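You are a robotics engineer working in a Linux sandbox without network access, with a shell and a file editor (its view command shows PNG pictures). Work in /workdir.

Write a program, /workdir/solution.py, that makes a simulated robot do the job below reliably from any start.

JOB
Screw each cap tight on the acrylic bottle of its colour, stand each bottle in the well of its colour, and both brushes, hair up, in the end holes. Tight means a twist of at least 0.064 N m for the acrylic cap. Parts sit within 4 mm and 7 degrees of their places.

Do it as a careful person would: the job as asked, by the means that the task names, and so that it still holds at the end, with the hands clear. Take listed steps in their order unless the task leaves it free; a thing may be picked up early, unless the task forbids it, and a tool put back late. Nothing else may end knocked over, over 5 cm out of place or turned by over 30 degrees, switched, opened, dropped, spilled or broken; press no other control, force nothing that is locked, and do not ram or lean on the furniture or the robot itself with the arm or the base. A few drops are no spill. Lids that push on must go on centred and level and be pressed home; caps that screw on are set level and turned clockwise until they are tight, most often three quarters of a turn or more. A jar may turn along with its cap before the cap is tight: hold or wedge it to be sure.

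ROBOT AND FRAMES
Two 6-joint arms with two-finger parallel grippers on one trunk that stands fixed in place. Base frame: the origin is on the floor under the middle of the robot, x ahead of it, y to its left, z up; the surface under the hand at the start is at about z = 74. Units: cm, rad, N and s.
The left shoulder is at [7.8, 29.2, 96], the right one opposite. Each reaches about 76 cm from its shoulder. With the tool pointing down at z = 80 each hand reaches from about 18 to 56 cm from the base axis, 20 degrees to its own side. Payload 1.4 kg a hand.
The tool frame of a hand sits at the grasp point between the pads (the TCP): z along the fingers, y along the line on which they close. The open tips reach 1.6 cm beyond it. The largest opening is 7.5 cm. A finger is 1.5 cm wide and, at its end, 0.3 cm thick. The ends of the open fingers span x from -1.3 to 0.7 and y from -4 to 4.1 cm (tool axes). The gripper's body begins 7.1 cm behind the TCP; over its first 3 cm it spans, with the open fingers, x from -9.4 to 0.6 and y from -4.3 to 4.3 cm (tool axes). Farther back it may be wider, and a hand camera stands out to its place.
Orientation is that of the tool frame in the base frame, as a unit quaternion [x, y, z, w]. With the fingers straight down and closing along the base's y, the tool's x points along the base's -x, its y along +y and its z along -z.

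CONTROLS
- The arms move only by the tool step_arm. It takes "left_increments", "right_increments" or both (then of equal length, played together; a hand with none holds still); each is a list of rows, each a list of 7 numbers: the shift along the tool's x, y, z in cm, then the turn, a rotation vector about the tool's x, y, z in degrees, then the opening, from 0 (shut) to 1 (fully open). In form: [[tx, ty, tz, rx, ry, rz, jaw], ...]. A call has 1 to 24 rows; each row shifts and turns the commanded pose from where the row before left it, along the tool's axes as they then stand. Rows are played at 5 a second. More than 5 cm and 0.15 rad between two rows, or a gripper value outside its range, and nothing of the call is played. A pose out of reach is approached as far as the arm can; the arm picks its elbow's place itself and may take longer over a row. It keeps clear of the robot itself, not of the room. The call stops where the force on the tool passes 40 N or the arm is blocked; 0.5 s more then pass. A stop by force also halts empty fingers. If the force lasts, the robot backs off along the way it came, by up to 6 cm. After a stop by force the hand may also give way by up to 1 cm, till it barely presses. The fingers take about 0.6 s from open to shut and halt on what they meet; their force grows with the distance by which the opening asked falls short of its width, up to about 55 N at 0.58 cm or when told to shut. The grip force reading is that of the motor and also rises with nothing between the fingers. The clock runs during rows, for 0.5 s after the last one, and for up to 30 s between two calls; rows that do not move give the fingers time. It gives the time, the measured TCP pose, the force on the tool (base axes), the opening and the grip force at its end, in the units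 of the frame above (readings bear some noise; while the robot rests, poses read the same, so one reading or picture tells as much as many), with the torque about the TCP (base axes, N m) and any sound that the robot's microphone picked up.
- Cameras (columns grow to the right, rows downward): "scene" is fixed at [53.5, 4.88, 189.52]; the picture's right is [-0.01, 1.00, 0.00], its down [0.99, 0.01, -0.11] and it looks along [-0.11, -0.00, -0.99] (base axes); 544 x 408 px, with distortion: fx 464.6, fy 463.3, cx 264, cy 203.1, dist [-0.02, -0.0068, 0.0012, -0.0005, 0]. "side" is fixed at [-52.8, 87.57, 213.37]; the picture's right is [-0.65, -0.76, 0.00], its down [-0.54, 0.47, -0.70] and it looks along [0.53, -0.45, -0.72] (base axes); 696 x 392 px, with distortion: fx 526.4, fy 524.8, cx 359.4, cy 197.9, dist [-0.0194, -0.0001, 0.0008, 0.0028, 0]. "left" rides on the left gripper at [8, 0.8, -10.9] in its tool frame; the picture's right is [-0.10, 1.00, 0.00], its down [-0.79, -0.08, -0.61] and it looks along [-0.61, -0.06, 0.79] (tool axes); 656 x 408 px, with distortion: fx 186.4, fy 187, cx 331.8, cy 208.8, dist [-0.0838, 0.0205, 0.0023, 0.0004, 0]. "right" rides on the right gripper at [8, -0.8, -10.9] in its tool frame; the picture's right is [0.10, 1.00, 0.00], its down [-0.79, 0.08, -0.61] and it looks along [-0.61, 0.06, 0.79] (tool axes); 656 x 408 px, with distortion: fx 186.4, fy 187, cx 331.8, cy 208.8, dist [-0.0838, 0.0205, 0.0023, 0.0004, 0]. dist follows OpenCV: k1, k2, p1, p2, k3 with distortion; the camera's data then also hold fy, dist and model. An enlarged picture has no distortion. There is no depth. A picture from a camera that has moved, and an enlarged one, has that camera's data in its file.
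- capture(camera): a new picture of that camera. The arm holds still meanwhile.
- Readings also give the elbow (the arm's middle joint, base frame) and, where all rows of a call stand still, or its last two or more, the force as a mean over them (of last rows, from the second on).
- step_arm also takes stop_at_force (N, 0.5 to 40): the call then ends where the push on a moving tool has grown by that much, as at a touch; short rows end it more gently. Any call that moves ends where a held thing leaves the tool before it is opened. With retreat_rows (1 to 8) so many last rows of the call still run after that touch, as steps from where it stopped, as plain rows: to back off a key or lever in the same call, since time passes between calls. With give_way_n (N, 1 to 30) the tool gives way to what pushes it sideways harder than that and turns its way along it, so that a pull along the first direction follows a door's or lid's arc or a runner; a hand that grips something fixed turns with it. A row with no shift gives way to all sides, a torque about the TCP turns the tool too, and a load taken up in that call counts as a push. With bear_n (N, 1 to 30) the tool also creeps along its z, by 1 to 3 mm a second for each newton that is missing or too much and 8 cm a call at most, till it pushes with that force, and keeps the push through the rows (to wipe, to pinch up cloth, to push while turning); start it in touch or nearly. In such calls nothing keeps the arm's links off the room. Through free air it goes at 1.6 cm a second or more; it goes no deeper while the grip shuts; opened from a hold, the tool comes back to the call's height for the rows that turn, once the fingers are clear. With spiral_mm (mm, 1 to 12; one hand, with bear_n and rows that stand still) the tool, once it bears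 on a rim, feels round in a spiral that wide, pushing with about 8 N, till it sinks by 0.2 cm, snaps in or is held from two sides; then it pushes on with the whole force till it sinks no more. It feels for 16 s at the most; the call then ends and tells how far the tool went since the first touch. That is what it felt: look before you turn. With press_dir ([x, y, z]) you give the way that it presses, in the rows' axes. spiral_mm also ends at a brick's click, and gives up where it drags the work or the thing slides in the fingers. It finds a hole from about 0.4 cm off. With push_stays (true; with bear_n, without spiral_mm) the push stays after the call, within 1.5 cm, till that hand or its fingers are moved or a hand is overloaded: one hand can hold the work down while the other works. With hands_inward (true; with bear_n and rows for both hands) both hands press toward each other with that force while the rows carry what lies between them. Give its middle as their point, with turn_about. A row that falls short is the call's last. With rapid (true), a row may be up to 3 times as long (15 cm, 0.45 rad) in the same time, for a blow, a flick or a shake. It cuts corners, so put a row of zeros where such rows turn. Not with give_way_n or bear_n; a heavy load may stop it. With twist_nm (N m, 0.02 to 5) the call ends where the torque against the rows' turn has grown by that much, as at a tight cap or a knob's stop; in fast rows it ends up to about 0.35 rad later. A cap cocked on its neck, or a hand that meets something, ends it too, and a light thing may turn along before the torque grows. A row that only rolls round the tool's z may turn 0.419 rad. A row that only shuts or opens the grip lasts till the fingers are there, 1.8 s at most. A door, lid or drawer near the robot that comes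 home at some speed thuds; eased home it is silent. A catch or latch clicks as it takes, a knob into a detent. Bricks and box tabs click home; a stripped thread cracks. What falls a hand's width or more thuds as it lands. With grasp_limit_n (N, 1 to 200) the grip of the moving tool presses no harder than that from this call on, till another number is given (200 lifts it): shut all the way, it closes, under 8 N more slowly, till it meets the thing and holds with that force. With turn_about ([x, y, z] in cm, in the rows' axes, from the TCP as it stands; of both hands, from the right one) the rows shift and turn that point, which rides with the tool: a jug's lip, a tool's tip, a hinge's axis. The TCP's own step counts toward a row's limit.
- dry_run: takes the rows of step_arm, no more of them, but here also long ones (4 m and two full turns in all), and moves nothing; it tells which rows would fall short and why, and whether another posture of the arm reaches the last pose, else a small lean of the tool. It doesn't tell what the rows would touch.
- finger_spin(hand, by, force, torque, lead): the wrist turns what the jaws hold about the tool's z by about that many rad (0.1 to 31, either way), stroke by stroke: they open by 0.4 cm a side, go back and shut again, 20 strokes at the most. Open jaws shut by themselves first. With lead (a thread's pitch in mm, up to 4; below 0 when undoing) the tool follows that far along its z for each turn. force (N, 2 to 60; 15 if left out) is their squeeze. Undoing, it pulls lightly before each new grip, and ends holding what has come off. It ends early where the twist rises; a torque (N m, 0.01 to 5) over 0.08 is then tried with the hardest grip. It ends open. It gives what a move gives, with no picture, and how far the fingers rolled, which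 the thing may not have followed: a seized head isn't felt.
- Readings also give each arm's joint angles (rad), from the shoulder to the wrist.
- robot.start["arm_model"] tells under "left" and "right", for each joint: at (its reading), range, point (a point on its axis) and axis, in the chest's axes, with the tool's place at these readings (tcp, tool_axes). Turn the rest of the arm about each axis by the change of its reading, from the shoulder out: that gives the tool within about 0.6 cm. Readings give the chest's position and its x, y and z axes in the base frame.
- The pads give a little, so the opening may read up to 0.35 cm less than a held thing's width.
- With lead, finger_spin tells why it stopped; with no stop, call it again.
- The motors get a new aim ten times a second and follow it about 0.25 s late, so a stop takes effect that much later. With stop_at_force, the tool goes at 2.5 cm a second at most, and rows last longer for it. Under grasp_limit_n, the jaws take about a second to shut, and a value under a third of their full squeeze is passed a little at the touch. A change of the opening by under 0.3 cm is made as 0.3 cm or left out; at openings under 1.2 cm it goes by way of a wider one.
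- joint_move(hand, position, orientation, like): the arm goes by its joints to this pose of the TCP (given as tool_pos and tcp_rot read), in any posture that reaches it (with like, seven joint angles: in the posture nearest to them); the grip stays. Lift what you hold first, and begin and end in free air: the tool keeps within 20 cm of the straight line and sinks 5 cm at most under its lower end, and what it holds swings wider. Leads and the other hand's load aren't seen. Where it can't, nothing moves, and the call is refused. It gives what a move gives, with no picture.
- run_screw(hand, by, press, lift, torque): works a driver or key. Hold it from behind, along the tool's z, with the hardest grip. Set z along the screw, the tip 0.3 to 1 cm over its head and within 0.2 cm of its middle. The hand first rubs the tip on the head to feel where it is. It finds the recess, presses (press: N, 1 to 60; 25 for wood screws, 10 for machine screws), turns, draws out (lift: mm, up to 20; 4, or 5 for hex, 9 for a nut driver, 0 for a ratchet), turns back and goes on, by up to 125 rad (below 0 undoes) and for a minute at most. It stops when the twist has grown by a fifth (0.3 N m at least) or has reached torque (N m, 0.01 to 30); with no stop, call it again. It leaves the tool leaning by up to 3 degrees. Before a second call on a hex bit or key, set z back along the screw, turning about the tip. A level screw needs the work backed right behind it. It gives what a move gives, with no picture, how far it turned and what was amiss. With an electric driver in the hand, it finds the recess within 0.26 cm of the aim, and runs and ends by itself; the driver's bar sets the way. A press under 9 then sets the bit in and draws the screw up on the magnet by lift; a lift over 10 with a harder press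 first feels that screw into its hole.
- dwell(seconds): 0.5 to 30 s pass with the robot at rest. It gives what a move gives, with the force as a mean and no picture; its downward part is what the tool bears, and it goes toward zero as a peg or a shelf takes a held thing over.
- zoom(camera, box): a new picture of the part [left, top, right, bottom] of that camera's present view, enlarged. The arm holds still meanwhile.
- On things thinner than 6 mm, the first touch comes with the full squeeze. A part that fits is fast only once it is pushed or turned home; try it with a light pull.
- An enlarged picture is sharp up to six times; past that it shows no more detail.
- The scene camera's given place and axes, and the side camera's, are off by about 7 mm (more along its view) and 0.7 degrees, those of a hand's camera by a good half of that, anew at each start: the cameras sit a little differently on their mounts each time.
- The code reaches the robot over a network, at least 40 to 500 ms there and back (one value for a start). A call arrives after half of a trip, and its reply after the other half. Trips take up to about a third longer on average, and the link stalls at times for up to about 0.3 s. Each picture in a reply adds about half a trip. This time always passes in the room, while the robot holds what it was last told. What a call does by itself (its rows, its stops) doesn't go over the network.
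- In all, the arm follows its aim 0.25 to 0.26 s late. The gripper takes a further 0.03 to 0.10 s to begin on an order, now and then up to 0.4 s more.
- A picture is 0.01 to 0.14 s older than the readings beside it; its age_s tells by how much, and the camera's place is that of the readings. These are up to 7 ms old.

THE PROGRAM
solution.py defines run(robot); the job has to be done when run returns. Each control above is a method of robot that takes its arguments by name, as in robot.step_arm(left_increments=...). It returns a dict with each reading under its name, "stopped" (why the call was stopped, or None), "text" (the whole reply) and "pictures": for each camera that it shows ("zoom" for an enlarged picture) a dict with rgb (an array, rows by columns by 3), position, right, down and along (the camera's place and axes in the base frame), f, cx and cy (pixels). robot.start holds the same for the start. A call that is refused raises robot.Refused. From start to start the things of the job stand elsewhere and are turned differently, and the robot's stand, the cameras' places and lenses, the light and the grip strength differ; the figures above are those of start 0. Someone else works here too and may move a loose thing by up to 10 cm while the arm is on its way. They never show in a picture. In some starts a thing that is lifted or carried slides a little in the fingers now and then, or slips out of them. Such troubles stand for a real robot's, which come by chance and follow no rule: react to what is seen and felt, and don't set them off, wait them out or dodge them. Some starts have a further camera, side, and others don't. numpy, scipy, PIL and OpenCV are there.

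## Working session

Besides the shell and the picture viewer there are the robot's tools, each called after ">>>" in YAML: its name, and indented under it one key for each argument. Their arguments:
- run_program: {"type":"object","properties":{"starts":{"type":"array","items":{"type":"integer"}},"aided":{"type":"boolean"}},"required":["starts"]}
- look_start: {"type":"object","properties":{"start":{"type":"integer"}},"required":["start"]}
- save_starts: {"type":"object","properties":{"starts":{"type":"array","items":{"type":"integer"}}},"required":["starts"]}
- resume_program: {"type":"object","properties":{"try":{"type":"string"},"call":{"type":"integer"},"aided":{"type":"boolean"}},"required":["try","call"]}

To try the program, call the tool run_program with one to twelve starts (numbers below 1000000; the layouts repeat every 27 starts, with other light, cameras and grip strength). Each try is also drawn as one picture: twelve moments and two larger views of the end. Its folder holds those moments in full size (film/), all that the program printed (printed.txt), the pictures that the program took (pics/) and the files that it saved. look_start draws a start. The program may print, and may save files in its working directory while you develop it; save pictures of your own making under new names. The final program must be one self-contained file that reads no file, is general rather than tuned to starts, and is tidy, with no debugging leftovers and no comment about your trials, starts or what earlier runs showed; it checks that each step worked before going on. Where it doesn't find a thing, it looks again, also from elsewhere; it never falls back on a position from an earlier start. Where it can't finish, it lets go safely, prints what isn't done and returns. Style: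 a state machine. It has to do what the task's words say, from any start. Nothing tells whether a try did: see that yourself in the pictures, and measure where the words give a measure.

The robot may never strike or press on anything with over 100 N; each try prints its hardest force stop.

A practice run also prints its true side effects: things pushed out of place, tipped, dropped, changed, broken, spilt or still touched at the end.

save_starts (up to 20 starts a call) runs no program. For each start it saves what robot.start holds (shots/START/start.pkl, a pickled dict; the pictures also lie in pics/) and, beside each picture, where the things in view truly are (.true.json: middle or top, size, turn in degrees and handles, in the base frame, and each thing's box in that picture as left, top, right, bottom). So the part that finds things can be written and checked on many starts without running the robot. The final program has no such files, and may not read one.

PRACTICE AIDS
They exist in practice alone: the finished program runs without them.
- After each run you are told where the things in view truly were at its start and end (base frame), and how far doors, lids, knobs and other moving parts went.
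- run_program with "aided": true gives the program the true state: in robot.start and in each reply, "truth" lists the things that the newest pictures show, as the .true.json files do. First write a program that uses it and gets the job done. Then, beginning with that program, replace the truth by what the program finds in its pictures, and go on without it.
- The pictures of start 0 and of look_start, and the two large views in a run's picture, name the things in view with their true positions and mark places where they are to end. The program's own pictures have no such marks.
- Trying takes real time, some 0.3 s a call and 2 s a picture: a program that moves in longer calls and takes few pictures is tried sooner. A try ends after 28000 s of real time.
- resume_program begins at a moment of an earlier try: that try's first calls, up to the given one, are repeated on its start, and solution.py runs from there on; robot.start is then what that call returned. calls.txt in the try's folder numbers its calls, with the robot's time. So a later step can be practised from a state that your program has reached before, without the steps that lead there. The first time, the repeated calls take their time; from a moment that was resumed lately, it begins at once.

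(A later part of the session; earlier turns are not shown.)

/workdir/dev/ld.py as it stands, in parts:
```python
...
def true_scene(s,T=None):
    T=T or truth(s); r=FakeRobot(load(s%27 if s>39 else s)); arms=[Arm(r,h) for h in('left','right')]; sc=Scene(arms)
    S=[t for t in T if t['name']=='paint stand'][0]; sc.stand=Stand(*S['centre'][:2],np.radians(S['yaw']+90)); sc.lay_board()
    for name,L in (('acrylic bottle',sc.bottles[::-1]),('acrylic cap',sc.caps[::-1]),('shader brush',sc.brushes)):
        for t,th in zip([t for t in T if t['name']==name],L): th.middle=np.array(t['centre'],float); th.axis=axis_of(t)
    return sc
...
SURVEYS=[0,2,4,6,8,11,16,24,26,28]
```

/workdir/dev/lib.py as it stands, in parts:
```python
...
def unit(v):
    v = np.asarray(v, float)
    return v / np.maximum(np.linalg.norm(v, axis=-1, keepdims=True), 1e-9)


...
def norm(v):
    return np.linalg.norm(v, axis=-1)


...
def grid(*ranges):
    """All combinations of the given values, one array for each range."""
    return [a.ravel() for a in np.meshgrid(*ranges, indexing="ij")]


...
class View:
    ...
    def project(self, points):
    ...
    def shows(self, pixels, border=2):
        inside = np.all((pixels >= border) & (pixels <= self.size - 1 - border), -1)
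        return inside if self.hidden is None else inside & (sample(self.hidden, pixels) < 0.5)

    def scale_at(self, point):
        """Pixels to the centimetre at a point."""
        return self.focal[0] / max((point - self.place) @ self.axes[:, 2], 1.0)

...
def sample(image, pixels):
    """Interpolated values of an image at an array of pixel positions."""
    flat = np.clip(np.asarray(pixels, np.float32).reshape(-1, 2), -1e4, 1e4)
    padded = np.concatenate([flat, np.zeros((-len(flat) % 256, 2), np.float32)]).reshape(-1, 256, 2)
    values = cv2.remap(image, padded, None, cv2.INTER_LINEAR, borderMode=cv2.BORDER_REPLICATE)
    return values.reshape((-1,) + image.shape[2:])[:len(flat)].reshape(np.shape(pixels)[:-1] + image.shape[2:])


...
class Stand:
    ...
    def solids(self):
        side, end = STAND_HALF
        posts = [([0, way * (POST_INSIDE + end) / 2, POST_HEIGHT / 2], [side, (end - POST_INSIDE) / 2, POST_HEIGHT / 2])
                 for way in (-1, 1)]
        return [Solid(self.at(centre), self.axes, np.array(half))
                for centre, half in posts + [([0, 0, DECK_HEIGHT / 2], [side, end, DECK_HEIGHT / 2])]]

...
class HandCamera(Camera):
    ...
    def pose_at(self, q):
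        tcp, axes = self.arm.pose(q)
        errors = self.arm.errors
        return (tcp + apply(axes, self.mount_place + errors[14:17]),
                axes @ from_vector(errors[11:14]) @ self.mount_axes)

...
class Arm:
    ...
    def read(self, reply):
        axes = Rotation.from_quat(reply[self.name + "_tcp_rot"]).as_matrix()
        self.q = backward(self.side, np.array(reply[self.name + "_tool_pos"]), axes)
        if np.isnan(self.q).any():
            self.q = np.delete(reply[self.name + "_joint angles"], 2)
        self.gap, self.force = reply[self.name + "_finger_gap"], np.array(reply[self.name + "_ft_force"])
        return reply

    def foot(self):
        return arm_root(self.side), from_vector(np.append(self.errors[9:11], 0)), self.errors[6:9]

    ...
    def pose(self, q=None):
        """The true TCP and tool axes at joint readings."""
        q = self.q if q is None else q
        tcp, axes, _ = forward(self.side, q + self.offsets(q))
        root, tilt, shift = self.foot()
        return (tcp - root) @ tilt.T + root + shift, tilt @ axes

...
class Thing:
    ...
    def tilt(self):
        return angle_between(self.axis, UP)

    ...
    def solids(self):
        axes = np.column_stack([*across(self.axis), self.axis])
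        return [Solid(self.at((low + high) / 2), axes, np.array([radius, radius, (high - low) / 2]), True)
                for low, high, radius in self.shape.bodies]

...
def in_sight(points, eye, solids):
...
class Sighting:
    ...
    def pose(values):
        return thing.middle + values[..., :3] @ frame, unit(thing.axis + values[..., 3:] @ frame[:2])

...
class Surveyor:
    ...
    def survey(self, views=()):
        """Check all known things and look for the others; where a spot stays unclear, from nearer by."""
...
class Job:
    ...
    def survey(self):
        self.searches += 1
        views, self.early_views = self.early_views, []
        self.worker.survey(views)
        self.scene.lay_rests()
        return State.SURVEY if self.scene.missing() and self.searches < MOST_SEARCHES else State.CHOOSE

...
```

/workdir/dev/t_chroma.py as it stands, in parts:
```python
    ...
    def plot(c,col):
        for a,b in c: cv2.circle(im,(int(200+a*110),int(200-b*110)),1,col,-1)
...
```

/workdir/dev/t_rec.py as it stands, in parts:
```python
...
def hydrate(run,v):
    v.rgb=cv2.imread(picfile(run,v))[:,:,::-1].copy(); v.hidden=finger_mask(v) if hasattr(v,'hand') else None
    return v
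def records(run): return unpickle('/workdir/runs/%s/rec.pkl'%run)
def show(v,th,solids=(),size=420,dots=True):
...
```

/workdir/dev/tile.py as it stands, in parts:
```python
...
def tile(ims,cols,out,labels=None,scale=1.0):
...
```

View /workdir/view/a.png

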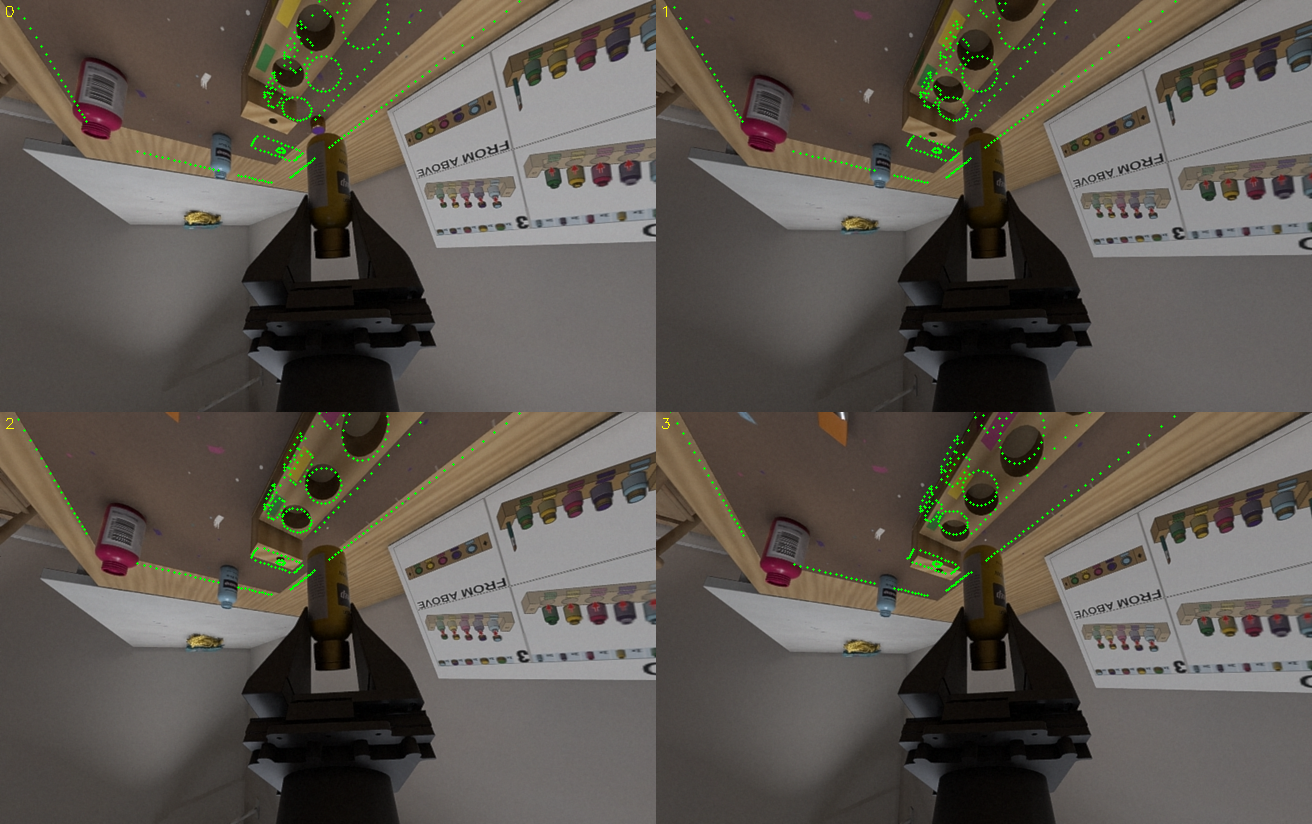

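```bash
cd /workdir
grep -n "PICK\|PLACE\|!!!" runs/021_start5/log.txt | cut -c1-170; awk '/PICK call 3[0-9][0-9]/{f=1} f{print; n++} n>62{exit}' runs/021_start5/log.txt | cut -c1-150
```

```text
22:PICK call 83 t 160 cpu 16 the bottle of well 2 left cost 1.44 lean 0 held 0 from [49.98 31.82 79.06] -> [44.44 25.14 74.6 ] 
26:PLACE call 91 t 183 cpu 16 
38:PICK call 100 t 195 cpu 19 the cap of well 2 right cost 4.27 lean 1 held 0 from [ 48.98 -35.28  75.69] -> [34.5   7.11 74.6 ] 
43:PLACE call 111 t 218 cpu 19 
55:PICK call 120 t 233 cpu 20 the cap of well 2 left cost 1.68 lean 0 held 0 from [34.57  7.06 75.65] -> [44.21 25.24 83.1 ] ONTO
59:PLACE call 131 t 256 cpu 20 
132:PICK call 208 t 399 cpu 24 the bottle of well 2 left cost 2.62 lean 35 held -35 from [44.34 25.34 79.46] -> [ 48.56 -12.25  75.2 ] 
137:PLACE call 218 t 414 cpu 25 
187:  !!! Trouble("the bottle of well 2 doesn't go into its place") 
219:PICK call 316 t 547 cpu 35 the bottle of well 2 left cost 3.10 lean 40 held -40 from [43.61 25.41 79.54] -> [ 48.56 -12.25  75.2 ] 
223:PLACE call 326 t 568 cpu 36 
260:PICK call 370 t 626 cpu 38 a brush left cost 8.07 lean 18 held -80 from [36.34 -6.66 76.29] -> [48.49  8.45 75.2 ] 
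264:PLACE call 384 t 649 cpu 38 
278:PICK call 397 t 672 cpu 42 a brush left cost 7.02 lean 18 held -80 from [31.57 -6.68 76.38] -> [ 48.59 -22.15  75.2 ] 
282:PLACE call 406 t 693 cpu 42 
290:  !!! Trouble('the stand is not to be seen where it should be') 
318:PICK call 457 t 770 cpu 51 a brush left cost 7.71 lean 22 held -75 from [31.57 -6.69 76.42] -> [ 48.59 -22.15  75.2 ] 
322:PLACE call 466 t 793 cpu 51 
PICK call 316 t 547 cpu 35 the bottle of well 2 left cost 3.10 lean 40 held -40 from [43.61 25.41 79.54] -> [ 48.56 -12.25  75.2 ] 
      fit #321 bottle L9.85 sp 0.25 share 0.76 n 69 paint 0.64 d [ 0.31 -0.04 -0.15] err [ 0.25 -0.06 -0.16] tilt 1.3/0
      settle 0.07/0.09 n325
      closed gap 3.34 off [0.04 0.   0.1 ]
PLACE call 326 t 568 cpu 36 
      fit #328 bottle L9.85 sp 0.10 share 0.83 n 50 paint 0.50 d [ 0.09 -0.07  0.2 ] err [ 0.48 -0.29  0.05] tilt 1.0/2
      fit #328 bottle L9.85 sp 0.50 share 0.81 n 46 paint 0.50 d [ 0.05 -0.06  0.21] err [ 0.46 -0.29  0.07] tilt 2.1/2
    load [0.32 0.01 1.18] [-0.63  0.   -0.78] slid 0.29
      fit #330 bottle L9.85 sp 0.10 share 0.86 n 54 paint 0.50 d [-0.01 -0.04  0.01] err [ 0.39 -0.37  0.1 ] tilt 1.4/2
      fit #330 bottle L9.85 sp 0.50 share 0.85 n 41 paint 0.50 d [-0.08  0.01  0.05] err [ 0.32 -0.33  0.14] tilt 2.9/2
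    load [ 0.3  -0.02  1.19] [-0.62  0.01 -0.78] slid 0.1
      stand #330 (array([ 0.07, -0.01,  0.06]), np.float64(-0.02))
      settle 0.13/0.07 n338
      down push 0: off [ 0.37 -0.35  0.68] F [-2.1  1.6  7.9]
      fit #341 bottle L9.85 sp 0.10 share 0.80 n 47 paint 0.50 d [-0.07  0.06  0.02] err [ 0.47 -0.4   0.31] tilt 1.5/7
      fit #341 bottle L9.85 sp 0.50 share 0.80 n 48 paint 0.50 d [-0.07  0.06  0.01] err [ 0.47 -0.39  0.31] tilt 2.0/7
    load [ 0.36 -0.03  1.12] [-0.63  0.01 -0.77] slid 0.16
      stand #341 (array([0.11, 0.02, 0.31]), np.float64(0.17))
      settle 0.16/0.15 n343
      fit #344 bottle L9.85 sp 0.10 share 0.81 n 46 paint 0.50 d [ 0.03 -0.01  0.03] err [ 0.5  -0.46  0.31] tilt 0.3/5
      fit #344 bottle L9.85 sp 0.50 share 0.83 n 48 paint 0.50 d [0.03 0.01 0.03] err [ 0.5  -0.44  0.31] tilt 0.7/5
    load [ 0.32 -0.01  1.11] [-0.64  0.01 -0.77] slid 0.06
      stand #344 (array([ 0.12, -0.  ,  0.31]), np.float64(0.22))
      settle 0.05/0.07 n348
      down push 0: off [ 0.13 -0.21  0.53] F [-5.4  4.3  6.3]
      fit #351 bottle L9.85 sp 0.10 share 0.81 n 48 paint 0.50 d [ 0.02 -0.   -0.03] err [ 0.47 -0.42  0.31] tilt 0.8/6
      fit #351 bottle L9.85 sp 0.50 share 0.83 n 49 paint 0.50 d [ 0.04 -0.01 -0.04] err [ 0.49 -0.43  0.3 ] tilt 1.1/6
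    load [ 0.33 -0.    1.14] [-0.64  0.01 -0.77] slid 0.04
      stand #351 (array([ 0.12, -0.  ,  0.28]), np.float64(0.16))
      settle 0.08/0.07 n355
      down push 0: off [ 0.23 -0.29  0.52] F [0.5 0.8 6.9]
      fit #358 bottle L9.85 sp 0.10 share 0.86 n 51 paint 0.50 d [-0.02  0.01  0.05] err [ 0.46 -0.5   0.33] tilt 1.1/6
      fit #358 bottle L9.85 sp 0.50 share 0.83 n 48 paint 0.50 d [-0.01  0.02  0.03] err [ 0.46 -0.49  0.31] tilt 1.9/6
    load [ 0.31 -0.01  1.1 ] [-0.65  0.01 -0.76] slid 0.09
      stand #358 (array([ 0.06, -0.08,  0.33]), np.float64(-0.02))
      settle 0.09/0.07 n365
      down push 0: off [ 0.17 -0.3   0.49] F [-4.6  4.2  6.5]
      down push 0: off [ 0.52 -0.35  0.41] F [ 0.  -0.9  3.4]
      fit #370 bottle L9.85 sp 0.25 share 0.92 n 57 paint 0.60 d [ 0.11 -0.18  0.19] err [ 0.21 -0.28  0.19] tilt 0.5/0
    placed the bottle of well 2 [ 48.67 -12.47  75.39] home ([47.9, -12.3, 79.6], 90.0, 0) None
CHOOSE call 370 t 626 cpu 38 
PICK call 370 t 626 cpu 38 a brush left cost 8.07 lean 18 held -80 from [36.34 -6.66 76.29] -> [48.49  8.45 75.2 ] 
      fit #375 brush L19.50 sp 0.15 share 1.00 n 52 paint 0.96 d [ 0.01 -0.12  0.02] err [ 0.01 -0.19  0.01] tilt 90.4/90
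      settle 0.17/0.09 n383
      closed gap 1.01 off [ 0.15 -0.16  0.21]
PLACE call 384 t 649 cpu 38 
      fit #387 brush L19.50 sp 0.10 share 0.95 n 35 paint 0.85 d [-0.    0.    0.04] err [ 0.2  -0.28 -0.21] tilt 0.5/1
      fit #387 brush L19.50 sp 0.50 share 1.00 n 35 paint 0.82 d [-0.22  0.45  0.25] err [-0.01  0.17  0.01] tilt 0.8/1
    load [ 0.35 -0.    1.03] [-0.99  0.   -0.17] slid 0.04
      fit #389 brush L19.50 sp 0.10 share 0.97 n 36 paint 0.76 d [0.   0.01 0.01] err [ 0.13 -0.5  -0.19] tilt 0.5/1
      fit #389 brush L19.50 sp 0.50 share 1.00 n 35 paint 0.69 d [-0.21  0.43  0.19] err [-0.08 -0.08 -0.01] tilt 0.5/1
    load [0.34 0.   1.02] [-0.99  0.   -0.17] slid 0.01
      stand #389 (array([-0.16, -0.04, -0.13]), np.float64(-0.14))
      settle 0.02/0.07 n392
      down push 0: off [-0.02 -0.   -0.2 ] F [0.6 0.1 3.9]
      down push 0: off [ 0.05 -0.12  0.04] F [-4.6  1.7  5.5]
      fit #397 brush L19.50 sp 0.25 share 0.97 n 30 paint 0.92 d [-0.25  0.45  0.09] err [-0.05  0.15  0.14] tilt 0.2/3
    placed a brush [48.27  8.9  75.29] home ([47.8, 8.6, 84.9], -48.0, 3) None
CHOOSE call 397 t 672 cpu 39 
PICK call 397 t 672 cpu 42 a brush left cost 7.02 lean 18 held -80 from [31.57 -6.68 76.38] -> [ 48.59 -22.15  75.2 ] 
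      fit #403 brush L19.50 sp 0.15 share 1.00 n 52 paint 0.96 d [-0.19 -0.13 -0.11] err [-0.16 -0.21 -0.03] tilt 90.0/90
      settle 0.08/0.09 n405
      closed gap 0.99 off [ 0.13 -0.08 -0.1 ]
```

```bash
cd /workdir && python3 dev/t_rec.py 021_start5 321 330 341 370 && python3 - <<'E'
import sys; sys.path.insert(0,'/workdir/dev')
from t_rec import *
R=records('021_start5'); ims=[]
for c in (321,330):
    r=[r for r in R if r['views'][0].call==c and r['slack']<.01][0]; v=hydrate('021_start5',r['views'][0])
    ims+= [show(v,r['out'],r['solids'],size=640,dots=False),show(v,r['out'],r['solids'],size=640)]
tile(ims,2,'view/a.png',list('abcd'))
E
```

```text
(no output)
```

View /workdir/view/a.png

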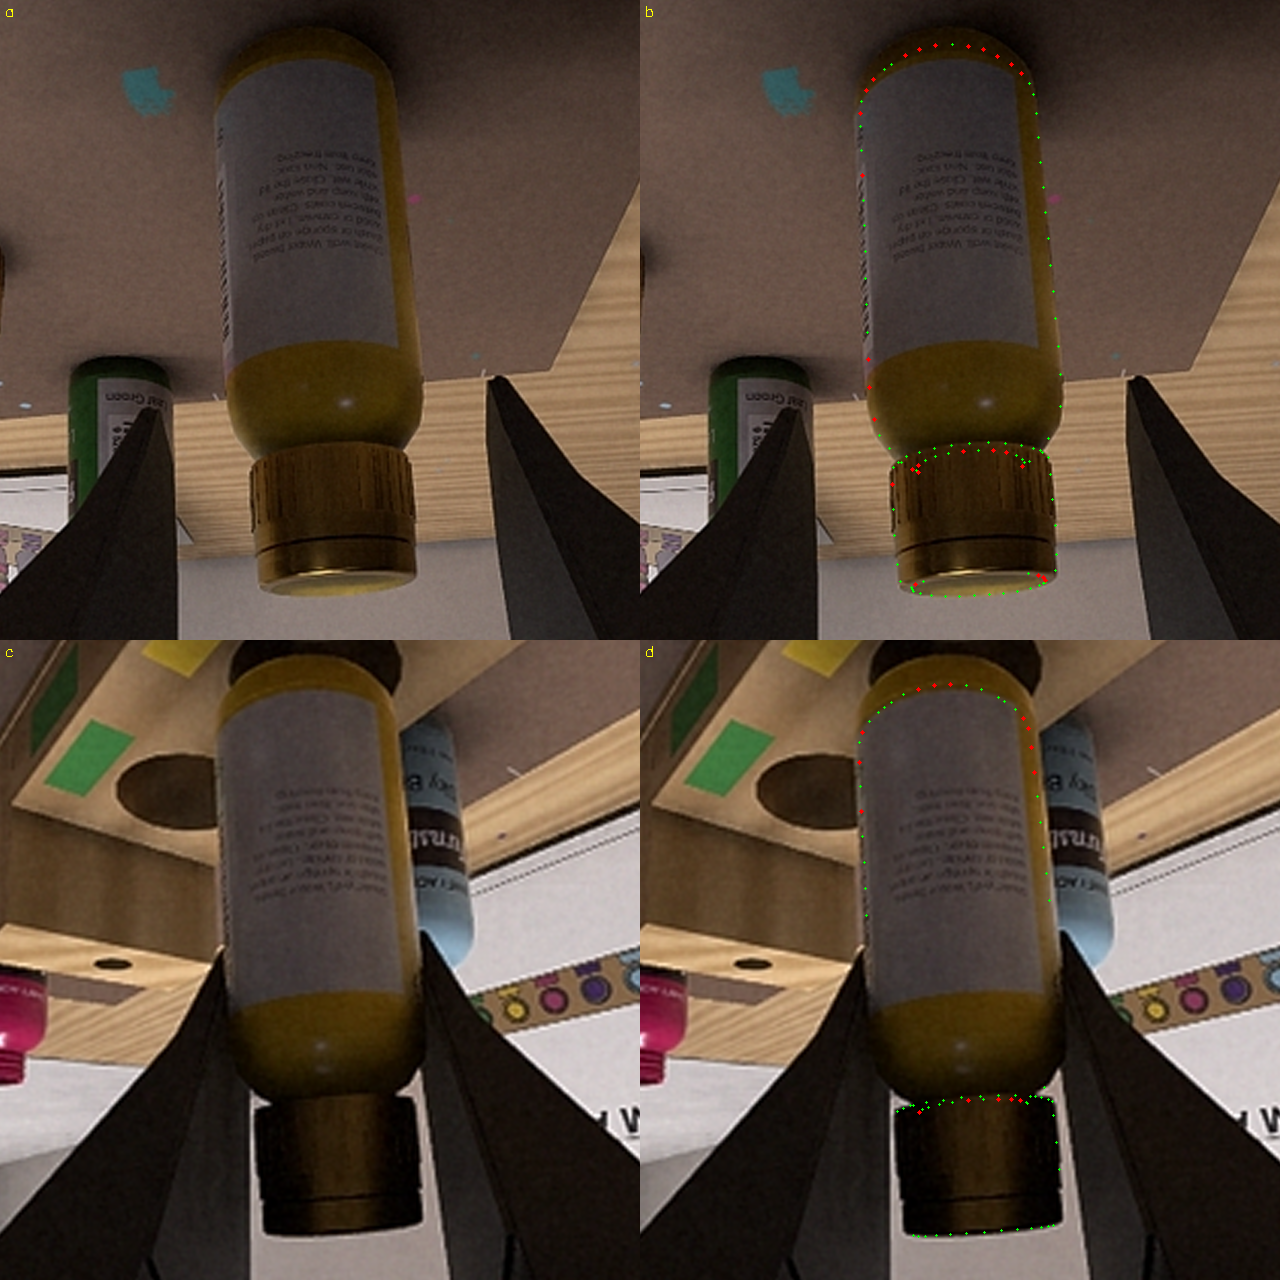

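```bash
cd /workdir && cat > dev/t_label.py <<'E'
import sys; sys.path.insert(0,'/workdir/dev')
from t_rec import *
rows=[];labs=[]
for run in ['021_start%d'%s for s in (1,2,5,13,21,26)]+['020_start9']:
    R=records(run); seen=set(); k=0
    for r in R:
        th=r['out']; v=r['views'][0]
        if th.shape.name!='bottle' or r['slack']>.01 or r['truth'] is None or v.call in seen or r['truth'][1]['tilt']>0 or r['share']<.7: continue
        seen.add(v.call)
        el=unit(v.place-th.middle)[2]
        if el>.85: continue
        k+=1
        if k%2 or k>8: continue
        v=hydrate(run,v); foot=th.at(4.4)-r['truth'][0]-4.4*UP
        foot[:2]=th.at(0)[:2] if norm(r['truth'][0][:2])<.15 else foot[:2]
        t=unit((v.place-foot)*[1,1,0]); hs=np.arange(-.5,7.5,.02); an=np.linspace(-1.2,1.2,100)
        P=foot+hs[:,None,None]*UP+1.75*(np.cos(an)[:,None]*t+np.sin(an)[:,None]*np.cross(UP,t))
        im=sample(v.rgb.astype(np.float32),v.project(P)); g=norm(np.diff(cv2.GaussianBlur(np.sqrt(im+4),(0,0),2),axis=0)); g=np.median(g,axis=1)
        lo=hs[1:][(hs[1:]>.4)&(hs[1:]<2)][g[(hs[1:]>.4)&(hs[1:]<2)].argmax()]; hi=hs[1:][(hs[1:]>5)&(hs[1:]<7)][g[(hs[1:]>5)&(hs[1:]<7)].argmax()]
        print(run,v.call,'el %.2f lo %.2f hi %.2f'%(el,lo,hi),r['truth'][0])
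        rows.append(np.clip(im[::-1,:,::-1]*1.4,0,255).astype(np.uint8))
cv2.imwrite('view/a.png',np.hstack(rows[:14]))
E
python3 dev/t_label.py
```

```text
021_start2 202 el 0.68 lo 1.98 hi 6.38 [-0.01 -0.19  0.2 ]
021_start5 213 el 0.49 lo 0.70 hi 6.06 [ 0.51 -0.24 -0.2 ]
021_start5 321 el 0.43 lo 0.64 hi 6.00 [ 0.25 -0.06 -0.16]
021_start13 171 el 0.80 lo 0.72 hi 5.16 [ 0.22  0.09 -0.08]
021_start13 346 el 0.22 lo 0.52 hi 6.88 [ 0.25 -0.1  -0.26]
021_start13 351 el 0.21 lo 0.62 hi 6.96 [ 0.37 -0.14 -0.33]
021_start13 396 el 0.41 lo 0.52 hi 5.94 [ 0.19 -0.09 -0.4 ]
```

View /workdir/view/a.png

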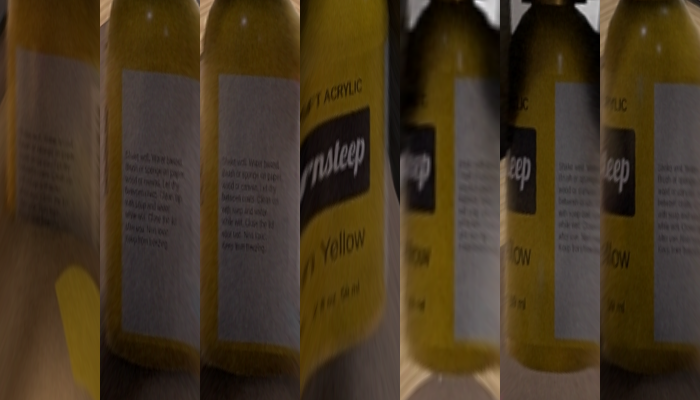

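```bash
cd /workdir && cat > dev/t_label2.py <<'E'
import sys; sys.path.insert(0,'/workdir/dev')
from t_rec import *
import matplotlib; matplotlib.use('Agg'); import matplotlib.pyplot as plt
fig,ax=plt.subplots(2,5,figsize=(15,6.4)); L={p:[] for p in range(5)}
for s in SURVEYS:
    D=survey(s); sc=D['true']
    for b in sc.bottles:
        if b.tilt()>.1: continue
        for v in D['sweep']+D['cal'][0]+D['cal'][1]:
            if not v.shows(v.project(b.at(0)),15) or v.scale_at(b.middle)<9 or unit(v.place-b.middle)[2]>.85: continue
            t=unit((v.place-b.middle)*[1,1,0]); an=np.linspace(-.9,.9,7); out=np.cos(an)[:,None]*t+np.sin(an)[:,None]*np.cross(UP,t)
            P=b.at(1.5)+1.75*out; Q=b.at(6.7)+1.67*out
            ok=in_sight(P,v.place,sc.solids([b]))&v.shows(v.project(P))&v.shows(v.project(Q))
            for a,c,rgb,i in zip(sample(v.tint,v.project(P)),sample(v.tint,v.project(Q)),sample(v.rgb,v.project(P)),ok):
                if i: L[b.paint].append([*a,*c,*rgb])
for p in range(5):
    a=np.array(L[p]); ax[0,p].scatter(a[:,0],a[:,1],c=np.clip(a[:,4:]/160,0,1),s=8); ax[0,p].scatter(a[:,2],a[:,3],c='k',s=1); ax[0,p].plot(*-BROWN,'r+'); ax[0,p].set_xlim(-1.5,1.8); ax[0,p].set_ylim(-1.8,1.3); ax[0,p].grid()
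    ax[1,p].hist(norm(a[:,:2]+BROWN),np.arange(0,1.6,.04))
plt.tight_layout(); plt.savefig('view/a.png',dpi=85)
E
python3 dev/t_label2.py
```

```text
Traceback (most recent call last):
  File "/workdir/dev/t_label2.py", line 3, in <module>
    import matplotlib; matplotlib.use('Agg'); import matplotlib.pyplot as plt
    ^^^^^^^^^^^^^^^^^
ModuleNotFoundError: No module named 'matplotlib'
```

View /workdir/view/a.png

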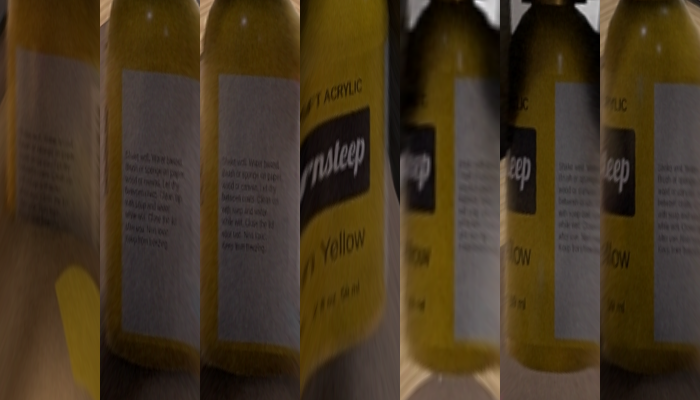

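```bash
cd /workdir && python3 - <<'E'
s=open('dev/t_label2.py').read()
s=s.replace("import matplotlib; matplotlib.use('Agg'); import matplotlib.pyplot as plt\n","").replace("fig,ax=plt.subplots(2,5,figsize=(15,6.4)); ","")
s=s[:s.index("for p in range(5):\n    a=")]+'''
ims=[]
for p in range(5):
    a=np.array(L[p]); im=np.full((300,300,3),255,np.uint8); f=lambda t:(int(150+t[0]*85),int(130-t[1]*85))
    for r in a: cv2.circle(im,f(r[2:4]),0,(0,0,0),-1)
    for r in a: cv2.circle(im,f(r[:2]),2,np.clip(r[:3:-1]*1.3,0,230).tolist(),-1)
    cv2.circle(im,f(-BROWN),int(.3*85),(0,0,255),1); cv2.drawMarker(im,f([0,0]),(0,0,0)); ims.append(im)
    print(p,np.histogram(norm(a[:,:2]+BROWN),np.arange(0,1.1,.05))[0],len(a))
cv2.imwrite('view/a.png',np.hstack(ims))
'''
open('dev/t_label2.py','w').write(s)
E
python3 dev/t_label2.py
```

```text
0 [ 0  0 23 88 61 31  7 10 22 39 37 31 26 23  2  1  1  0  0  0  0] 402
1 [ 0  0  2  8 10  6  2  0  1  0  0  0  0  0  0  0  0  0  0  0  1] 57
2 [ 0  1 20 17 16 14  5  2  0  1  1  0  1  1  0  2  4  5  9 11  6] 153
3 [ 0  2 11 52 56 32 33 40 55 40 10  0  1  1  0  0  0  0  0  0  0] 333
4 [31 85 47 43 30 21  7  3  0  0  0  0  0  0  0  0  0  0  0  0  0] 267
```

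View /workdir/view/a.png

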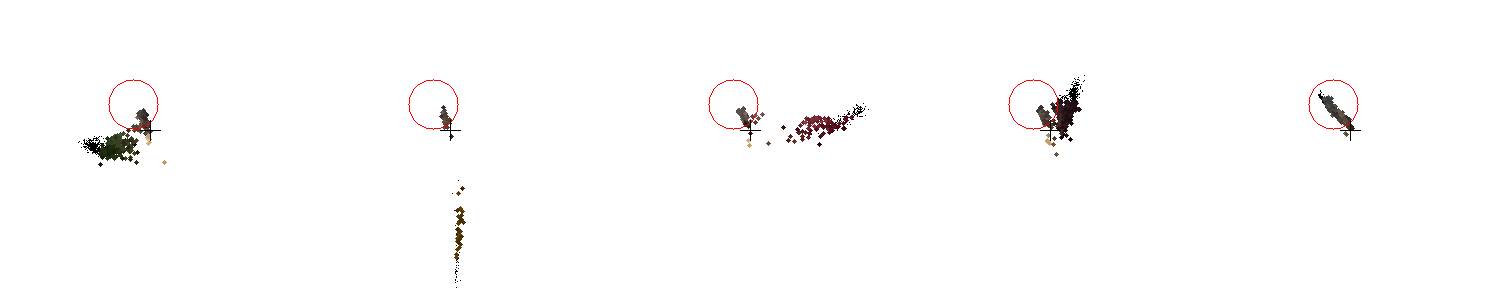

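```bash
cd /workdir && grep -n -B14 -A16 "Refused" runs/021_start2/log.txt | grep -v "fit #" | cut -c1-170 | head -60
```

```text
140-    load [-1.58  0.11  0.71] [-0.94  0.01 -0.35] slid 0.04
143-    load [-1.58  0.05  0.77] [-0.94  0.01 -0.35] slid 0.1
144-      stand #216 (array([-0.08, -0.04, -0.1 ]), np.float64(0.07))
145-      settle 0.04/0.07 n220
146-      down push 0: off [ 0.36 -0.21  0.59] F [-1.3  0.8  4.7]
149-    load [-1.36  0.12  0.78] [-0.94  0.01 -0.34] slid 0.32
150-      stand #223 (array([-0.  ,  0.04, -0.03]), np.float64(0.13))
151-      settle 0.07/0.07 n227
152-      down push 0: off [ 0.17 -0.03  0.29] F [-1.3  0.3  5.1]
153-      down push 0: off [ 1.99 -0.71  4.39] F [ 0.9 -0.3 10.5]
154:  !!! Refused('row 1 steps farther than a row can; nothing moved') Traceback (most recent call last):
155-  File "solution.py", line 2136, in g
156-    try: return f(job)
157-                ~^^^^^
158-  File "solution.py", line 1970, in place
159-    self.worker.place(transfer.arm, transfer.thing, [(transfer.goal, 0.0)], transfer.onto)
160-    ~~~~~~~~~~~~~~~~~^^^^^^^^^^^^^^^^^^^^^^^^^^^^^^^^^^^^^^^^^^^^^^^^^^^^^^^^^^^^^^^^^^^^^
161-  File "solution.py", line 2083, in g
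162-    r=f(*a,**k)
163-  File "solution.py", line 1829, in place
164-    self.lower(arm, goal)
165-    ~~~~~~~~~~^^^^^^^^^^^
166-  File "solution.py", line 1790, in lower
167-    arm.glide(tcp + self.hover(goal) * UP, axes)
168-    ~~~~~~~~~^^^^^^^^^^^^^^^^^^^^^^^^^^^^^^^^^^^
169-  File "solution.py", line 2083, in g
170-    r=f(*a,**k)
--
174-  File "solution.py", line 673, in follow
175-    stopped = self.send(part)
176-  File "solution.py", line 2083, in g
177-    r=f(*a,**k)
178-  File "solution.py", line 640, in send
179-    reply = self.read(self.robot.step_arm(**{self.name + "_increments": rows.tolist()}, **options))
180-                      ~~~~~~~~~~~~~~~~~~~^^^^^^^^^^^^^^^^^^^^^^^^^^^^^^^^^^^^^^^^^^^^^^^^^^^^^^^^^
181-  File "solution.py", line 2032, in g
182-    s.last=f(**kw); s.n+=1; s.t=s.last.get('t',s.t)
183-           ~^^^^^^
186-           ~~~~~~~~~~~~^^
189:Refused: row 1 steps farther than a row can; nothing moved
190-
191-RECOVER call 229 t 431 cpu 25 
194-    load [-1.36  0.12  0.78] [-0.94  0.01 -0.34] slid None
197-    load [-1.36  0.12  0.78] [-0.94  0.01 -0.34] slid None
198-      settle 0.19/0.20 n238
199-      down push 0: off [-0.12  0.25  0.31] F [-1.5  2.5  3.6]
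201-    placed a brush [35.   12.84 76.5 ]  ([35.7, 3.2, 76.3], -2.0, 90) None
202-SURVEY call 242 t 452 cpu 26 
203-      stand #245 (array([-0.03,  0.  , -0.02]), np.float64(0.03))
204-   cal left 20 0.93 [-0.92  0.65  0.69  2.05 -0.79  2.63] [-0.03 -0.24 -0.32] [ 0.14 -1.27 -0.41 -0.01 -0.02] [-0.39 -0.03  0.09]
205-   cal right 16 1.00 [ 0.6   0.23  0.39  3.45 -1.51  1.94] [ 1.48 -0.83 -0.66] [-0.2  -0.82 -0.34 -0.31  0.05] [ 0.21 -0.45  0.19]
--
243-    load [-1.64  0.12  0.53] [-0.93 -0.   -0.36] slid 0.46
246-    load [-1.63  0.12  0.53] [-0.93 -0.   -0.36] slid 0.02
247-      stand #310 (array([-0.07,  0.07,  0.12]), np.float64(-0.12))
248-      settle 0.04/0.07 n313
```

```bash
cd /workdir && for r in 020_start1 020_start2 020_start5 020_start9 020_start13 020_start26 021_start1 021_start2 021_start5 021_start21 021_start26; do echo == $r; awk '/^PICK/{b=($0~/a brush/)} /^(SURVEY|CHOOSE)/{b=0} b&&/^PICK/{print substr($0,1,75)} b&&/fit.*brush.*sp 0.[15]0/{printf "    %s sp%s sh%s n%s %s\n",$2,$6,$8,$10,substr($0,index($0,"err"))} b&&/down push|placed|!!!/{print substr($0,1,110)}' runs/$r/log.txt | awk '/sp0.10/{a=$0;next} /sp0.50/{print a " |" substr($0,index($0,"sh")-1);next} {print}' | cut -c1-150 | head -${N:-16}; done 2>&1 | head -150
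```

```text
== 020_start1
== 020_start2
== 020_start5
== 020_start9
== 020_start13
== 020_start26
== 021_start1
PICK call 279 t 548 cpu 45 a brush left cost 5.86 lean 21 held -70 from [36
    #294 sp0.10 sh1.00 n22 err [0.17 0.07 0.01] tilt 0.5/1 | sh0.93 n27 err [ 0.17  0.08 -0.18] tilt 2.6/1
    #296 sp0.10 sh1.00 n23 err [ 0.12 -0.14 -0.12] tilt 0.1/2 | sh1.00 n24 err [ 0.29 -0.21 -0.32] tilt 1.8/2
    #298 sp0.10 sh1.00 n22 err [ 0.11 -0.1  -0.23] tilt 0.4/2 | sh0.93 n25 err [ 0.3  -0.18 -0.45] tilt 1.7/2
      down push 0: off [ 0.19 -0.14  0.25] F [-0.4  0.   3.4]
      down push 0: off [0.15 0.03 0.14] F [ 0.3 -0.1  3.7]
    placed a brush [49.   19.11 75.22] home ([48.2, 18.2, 84.9], 5.0, 3) None
PICK call 308 t 603 cpu 46 a brush left cost 5.70 lean 21 held -70 from [31
    #321 sp0.10 sh1.00 n23 err [0.18 0.03 0.21] tilt 0.5/1 | sh0.93 n27 err [ 0.41 -0.11 -0.06] tilt 2.4/1
    #323 sp0.10 sh0.92 n24 err [ 0.18 -0.21 -0.01] tilt 0.1/2 | sh0.97 n30 err [ 0.77 -0.89 -1.82] tilt 16.3/2
    #325 sp0.10 sh0.97 n29 err [ 0.27 -0.67 -2.18] tilt 0.1/18 | sh0.97 n29 err [ 0.24 -0.64 -2.18] tilt 0.2/18
    #327 sp0.10 sh0.88 n28 err [ 0.23 -0.54 -2.24] tilt 0.1/18 | sh0.90 n27 err [ 0.07 -0.36 -2.42] tilt 2.7/18
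      down push 0: off [-0.06  0.11 -0.03] F [0.6 0.3 2.7]
      down push 0: off [-0.2   0.12  0.04] F [-1.5  1.9  4.4]
  !!! Trouble('a brush is not to be seen where it should be') 
== 021_start2
PICK call 202 t 387 cpu 24 a brush left cost 5.53 lean 19 held -70 from [35
    #212 sp0.10 sh0.96 n22 err [-0.05  0.04 -0.08] tilt 1.0/1 | sh0.97 n31 err [ 0.44 -0.04 -0.32] tilt 0.1/1
    #214 sp0.10 sh0.97 n34 err [ 0.34 -0.28 -0.27] tilt 0.1/1 | sh1.00 n32 err [ 0.34 -0.27 -0.39] tilt 2.0/1
    #216 sp0.10 sh0.97 n30 err [ 0.44 -0.21 -0.32] tilt 0.4/1 | sh0.94 n29 err [ 0.46 -0.22 -0.34] tilt 0.2/1
      down push 0: off [ 0.36 -0.21  0.59] F [-1.3  0.8  4.7]
    #223 sp0.10 sh0.94 n31 err [ 0.34 -0.07 -0.45] tilt 0.7/6 | sh0.94 n30 err [ 0.38 -0.08 -0.25] tilt 4.7/6
      down push 0: off [ 0.17 -0.03  0.29] F [-1.3  0.3  5.1]
      down push 0: off [ 1.99 -0.71  4.39] F [ 0.9 -0.3 10.5]
  !!! Refused('row 1 steps farther than a row can; nothing moved') Traceback (most recent call last):
    #233 sp0.10 sh0.61 n19 err [-0.03  0.44  0.04] tilt 89.4/122 | sh0.65 n13 err [ 0.04 -0.11  0.31] tilt 100.7/122
    #235 sp0.10 sh0.55 n17 err [-0.08  0.35 -0.04] tilt 89.7/123 | sh0.64 n16 err [0.01 0.03 0.78] tilt 103.9/123
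      down push 0: off [-0.12  0.25  0.31] F [-1.5  2.5  3.6]
    placed a brush [35.   12.84 76.5 ]  ([35.7, 3.2, 76.3], -2.0, 90) None
PICK call 277 t 502 cpu 32 a brush left cost 5.86 lean 16 held -75 from [35
    #287 sp0.10 sh1.00 n27 err [ 0.03 -0.02 -0.16] tilt 0.7/1 | sh0.97 n30 err [ 0.16 -0.1  -0.31] tilt 1.7/1
    #289 sp0.10 sh1.00 n29 err [ 0.06 -0.14 -0.17] tilt 0.8/1 | sh0.97 n29 err [ 0.11 -0.2  -0.29] tilt 1.5/1
== 021_start5
PICK call 370 t 626 cpu 38 a brush left cost 8.07 lean 18 held -80 from [36
    #387 sp0.10 sh0.95 n35 err [ 0.2  -0.28 -0.21] tilt 0.5/1 | sh1.00 n35 err [-0.01  0.17  0.01] tilt 0.8/1
    #389 sp0.10 sh0.97 n36 err [ 0.13 -0.5  -0.19] tilt 0.5/1 | sh1.00 n35 err [-0.08 -0.08 -0.01] tilt 0.5/1
      down push 0: off [-0.02 -0.   -0.2 ] F [0.6 0.1 3.9]
      down push 0: off [ 0.05 -0.12  0.04] F [-4.6  1.7  5.5]
    placed a brush [48.27  8.9  75.29] home ([47.8, 8.6, 84.9], -48.0, 3) None
PICK call 397 t 672 cpu 42 a brush left cost 7.02 lean 18 held -80 from [31
    #409 sp0.10 sh1.00 n34 err [0.2  0.1  0.11] tilt 0.7/0 | sh1.00 n34 err [0.18 0.12 0.11] tilt 0.5/0
    #411 sp0.10 sh1.00 n35 err [ 0.07 -0.01  0.17] tilt 0.9/0 | sh1.00 n36 err [ 0.06 -0.01  0.16] tilt 0.6/0
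  !!! Trouble('the stand is not to be seen where it should be') 
    #415 sp0.10 sh1.00 n32 err [-0.01 -0.18 -0.01] tilt 90.3/90 | sh1.00 n31 err [-0.02 -0.2  -0.03] tilt 90.9/90
    #417 sp0.10 sh0.97 n32 err [ 0.02 -0.1   0.08] tilt 90.5/90 | sh0.97 n31 err [ 0.02 -0.14  0.06] tilt 91.2/90
      down push 0: off [-0.01 -0.14  0.07] F [1.  1.9 2.6]
    placed a brush [31.47  2.88 76.5 ]  ([31.0, -6.8, 76.3], -1.0, 90) None
PICK call 457 t 770 cpu 51 a brush left cost 7.71 lean 22 held -75 from [31
    #469 sp0.10 sh0.96 n24 err [0.26 0.   0.09] tilt 0.3/1 | sh1.00 n28 err [0.11 0.07 0.08] tilt 1.0/1
== 021_start21
PICK call 203 t 366 cpu 36 a brush left cost 6.16 lean 15 held -75 from [28
    #214 sp0.10 sh1.00 n25 err [ 0.03  0.18 -0.1 ] tilt 0.9/0 | sh0.68 n17 err [ 0.44 -0.45 -0.65] tilt 14.5/0
    #216 sp0.10 sh1.00 n24 err [-0.07  0.08 -0.14] tilt 0.6/0 | sh1.00 n26 err [-0.1   0.05 -0.33] tilt 3.6/0
      down push 0: off [-0.05 -0.03 -0.13] F [-1.  -0.2  5. ]
      down push 0: off [-0.08 -0.05  0.01] F [-4.   1.4  6.9]
    placed a brush [40.25 10.4  75.21] home ([42.9, 13.2, 84.9], -45.0, 0) None
PICK call 224 t 410 cpu 37 a brush left cost 5.47 lean 19 held -70 from [23
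    #236 sp0.10 sh1.00 n26 err [0.07 0.16 0.02] tilt 1.1/1 | sh1.00 n28 err [ 0.04  0.15 -0.1 ] tilt 1.2/1
    #238 sp0.10 sh1.00 n28 err [-0.13 -0.04  0.09] tilt 1.0/1 | sh1.00 n28 err [-0.19 -0.03 -0.06] tilt 1.8/1
      down push 0: off [ 0.08  0.15 -0.02] F [-0.7 -0.2  3.3]
      down push 0: off [-0.04  0.09  0.01] F [0.2 0.  3.9]
    placed a brush [ 40.07 -20.11  75.3 ] home ([43.0, -17.2, 84.9], -15.0, 0) None
== 021_start26
PICK call 210 t 420 cpu 25 a brush left cost 5.32 lean 25 held -65 from [37
    #226 sp0.10 sh1.00 n23 err [-0.15 -0.31 -0.05] tilt 1.2/2 | sh1.00 n23 err [-0.14 -0.35 -0.11] tilt 0.9/2
    #228 sp0.10 sh1.00 n23 err [-0.24 -0.38 -0.14] tilt 1.3/2 | sh1.00 n25 err [-0.2  -0.49 -0.26] tilt 0.3/2
    #231 sp0.10 sh1.00 n23 err [-0.14 -0.31 -0.12] tilt 0.1/0 | sh1.00 n25 err [-0.09 -0.43 -0.28] tilt 1.5/0
      down push 0: off [-0.12  0.07  0.04] F [0.5 0.7 3.8]
      down push 0: off [-0.01 -0.03  0.21] F [ 0.9 -0.6  4.3]
    placed a brush [ 34.61 -23.52  75.23] home ([35.7, -25.0, 84.9], -44.0, 0) None
PICK call 244 t 480 cpu 27 a brush left cost 5.43 lean 25 held -65 from [34
    #255 sp0.10 sh0.87 n20 err [0.21 0.08 0.09] tilt 1.6/1 | sh1.00 n23 err [ 0.36 -0.01 -0.05] tilt 2.0/1
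    #257 sp0.10 sh1.00 n23 err [ 0.02 -0.23  0.02] tilt 1.8/1 | sh1.00 n25 err [ 0.17 -0.34 -0.11] tilt 1.6/1
    #263 sp0.10 sh1.00 n23 err [ 0.05 -0.25  0.13] tilt 0.3/1 | sh1.00 n25 err [ 0.17 -0.34 -0.01] tilt 1.2/1
      down push 0: off [-0.17 -0.02 -0.04] F [0.5 1.1 3.9]
      down push 0: off [-0.05  0.11 -0.03] F [-0.1 -0.1  4.5]
    placed a brush [56.77 -2.26 75.23] home ([57.3, -3.3, 85.0], -16.0, 1) None
```

```bash
cd /workdir && cat > /tmp/t_park.py <<'E'
import sys; sys.path.insert(0,'/workdir/dev')
from t_rec import *
sc=true_scene(0); rng=np.random.default_rng(0)
print('TUCKED',TUCKED)
best=[]
for arm in sc.arms[:1]:
    cam=arm.camera; v=cam.full
    pts=np.stack(grid([32,45,60],[-28,-10,10,28],[75,88,103]),1)
    Q=rng.uniform([-1.75,-.3,1.0,0.3,0.45,-1.85],[-1.3,.6,2.4,1.35,2.7,1.85],(300000,6))
    place,axes=cam.pose_at(Q); tcp,ax=arm.pose(Q)
    loc=np.einsum('npk,nkj->npj',pts[None]-place[:,None],axes); xy=loc[...,:2]/np.maximum(loc[...,2:],.1)
    # margins in tangent units: picture edges and the finger wedge (open fingers)
    m=np.minimum(1.7-np.abs(xy[...,0]),1.05-np.abs(xy[...,1])); w=np.maximum(-xy[...,1]-.15,np.abs(xy[...,0])-.3-.5*np.maximum(xy[...,1],0))
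    m=np.minimum(m,w).min(1)
    ok=np.flatnonzero((m>-.1)&(tcp[:,2]>98)&(tcp[:,1]>47)&(place[:,1]>47))
    print(len(ok))
    for i in ok[np.argsort(-m[ok])][:14]: print(Q[i],'m %.2f'%m[i],'cam',place[i],'tcp',tcp[i])
E
python3 /tmp/t_park.py
```

```text
TUCKED [0.08 1.66 1.4  1.57 0.  ]
129
[-1.38  0.11  1.09  1.34  0.53 -1.8 ] m 0.09 cam [ 12.75  69.79 121.6 ] tcp [ 25.22  64.44 121.05]
[-1.39  0.04  1.22  1.2   0.48 -1.76] m 0.07 cam [ 12.72  69.58 121.27] tcp [ 25.19  64.22 121.21]
[-1.36  0.25  1.25  1.13  0.51 -1.74] m 0.06 cam [ 14.5   74.46 112.74] tcp [ 26.95  69.07 112.95]
[-1.36  0.41  1.26  1.22  0.45 -1.81] m 0.06 cam [ 15.7   75.13 104.65] tcp [ 27.85  69.23 105.99]
[-1.33 -0.29  1.37  1.35  0.5  -1.72] m 0.05 cam [ 12.19  58.19 124.08] tcp [ 24.46  52.39 124.01]
[-1.31 -0.13  1.58  1.08  0.53 -1.68] m 0.04 cam [ 13.99  65.15 115.1 ] tcp [ 26.39  59.62 115.18]
[-1.42  0.1   1.4   1.26  0.48 -1.85] m 0.04 cam [ 11.56  69.73 112.68] tcp [ 24.03  64.39 112.98]
[-1.32  0.54  1.09  1.32  0.55 -1.74] m 0.04 cam [ 16.46  75.99 103.34] tcp [ 28.79  70.34 103.84]
[-1.32 -0.28  1.46  1.26  0.56 -1.72] m 0.03 cam [ 12.05  59.94 122.14] tcp [ 24.47  54.51 121.42]
[-1.47 -0.27  1.63  1.3   0.47 -1.83] m 0.03 cam [  8.75  60.5  116.21] tcp [ 21.49  55.83 116.46]
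[-1.33 -0.27  1.59  1.22  0.57 -1.63] m 0.02 cam [ 11.48  59.76 116.83] tcp [ 24.18  54.97 116.81]
[-1.36 -0.03  1.58  0.95  0.48 -1.73] m 0.02 cam [ 13.92  69.44 113.73] tcp [ 26.3   63.89 113.98]
[-1.37  0.17  1.16  1.14  0.47 -1.84] m 0.01 cam [ 14.58  74.07 120.11] tcp [ 26.77  68.11 119.64]
[-1.31  0.18  1.48  0.87  0.52 -1.62] m 0.01 cam [ 16.32  73.66 109.36] tcp [ 28.81  68.36 109.87]
```

```bash
cd /workdir && cat > dev/t_label3.py <<'E'
import sys; sys.path.insert(0,'/workdir/dev')
from t_rec import *
L={p:[] for p in range(5)}; hs=np.arange(0.1,7,.02); prof=[]
for s in SURVEYS:
    D=survey(s); sc=D['true']
    for b in sc.bottles:
        if b.tilt()>.1: continue
        for v in D['sweep']+D['cal'][0]+D['cal'][1]:
            if v.covariance is None or not v.shows(v.project(b.at(0)),15) or v.scale_at(b.middle)<7 or unit(v.place-b.middle)[2]>.8: continue
            t=unit((v.place-b.middle)*[1,1,0])
            for an in np.linspace(-.9,.9,7):
                out=np.cos(an)*t+np.sin(an)*np.cross(UP,t); P=b.at(hs)+1.75*out
                if not (in_sight(P[::30],v.place,sc.solids([b])).all() and v.shows(v.project(P)).all()): continue
                im=sample(v.softened,v.project(P)); f=lambda h:im[np.abs(hs-h).argmin()]
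                c=f(5.65)-f(6.4); L[b.paint].append([norm(c),c.min(),c.sum(),norm(f(1.2)-f(6.4))])
                if c.min()>1.0: prof.append(norm(np.gradient(im,axis=0)))
for p in range(5):
    a=np.array(L[p]); print(p,len(a),'norm',np.histogram(a[:,0],np.arange(0,6.1,.4))[0],'max-chan',np.histogram(a[:,1],np.arange(-2,3.1,.4))[0])
prof=np.array(prof); lo=hs[hs<1.5][prof[:,hs<1.5].argmax(1)]; hi=hs[hs>5.5][prof[:,hs>5.5].argmax(1)]
print(len(prof),np.percentile(lo,[25,50,75]),np.percentile(hi,[25,50,75]))
E
python3 dev/t_label3.py
```

```text
Traceback (most recent call last):
  File "/workdir/dev/t_label3.py", line 9, in <module>
    if v.covariance is None or not v.shows(v.project(b.at(0)),15) or v.scale_at(b.middle)<7 or unit(v.place-b.middle)[2]>.8: continue
       ^^^^^^^^^^^^
AttributeError: 'View' object has no attribute 'covariance'
```

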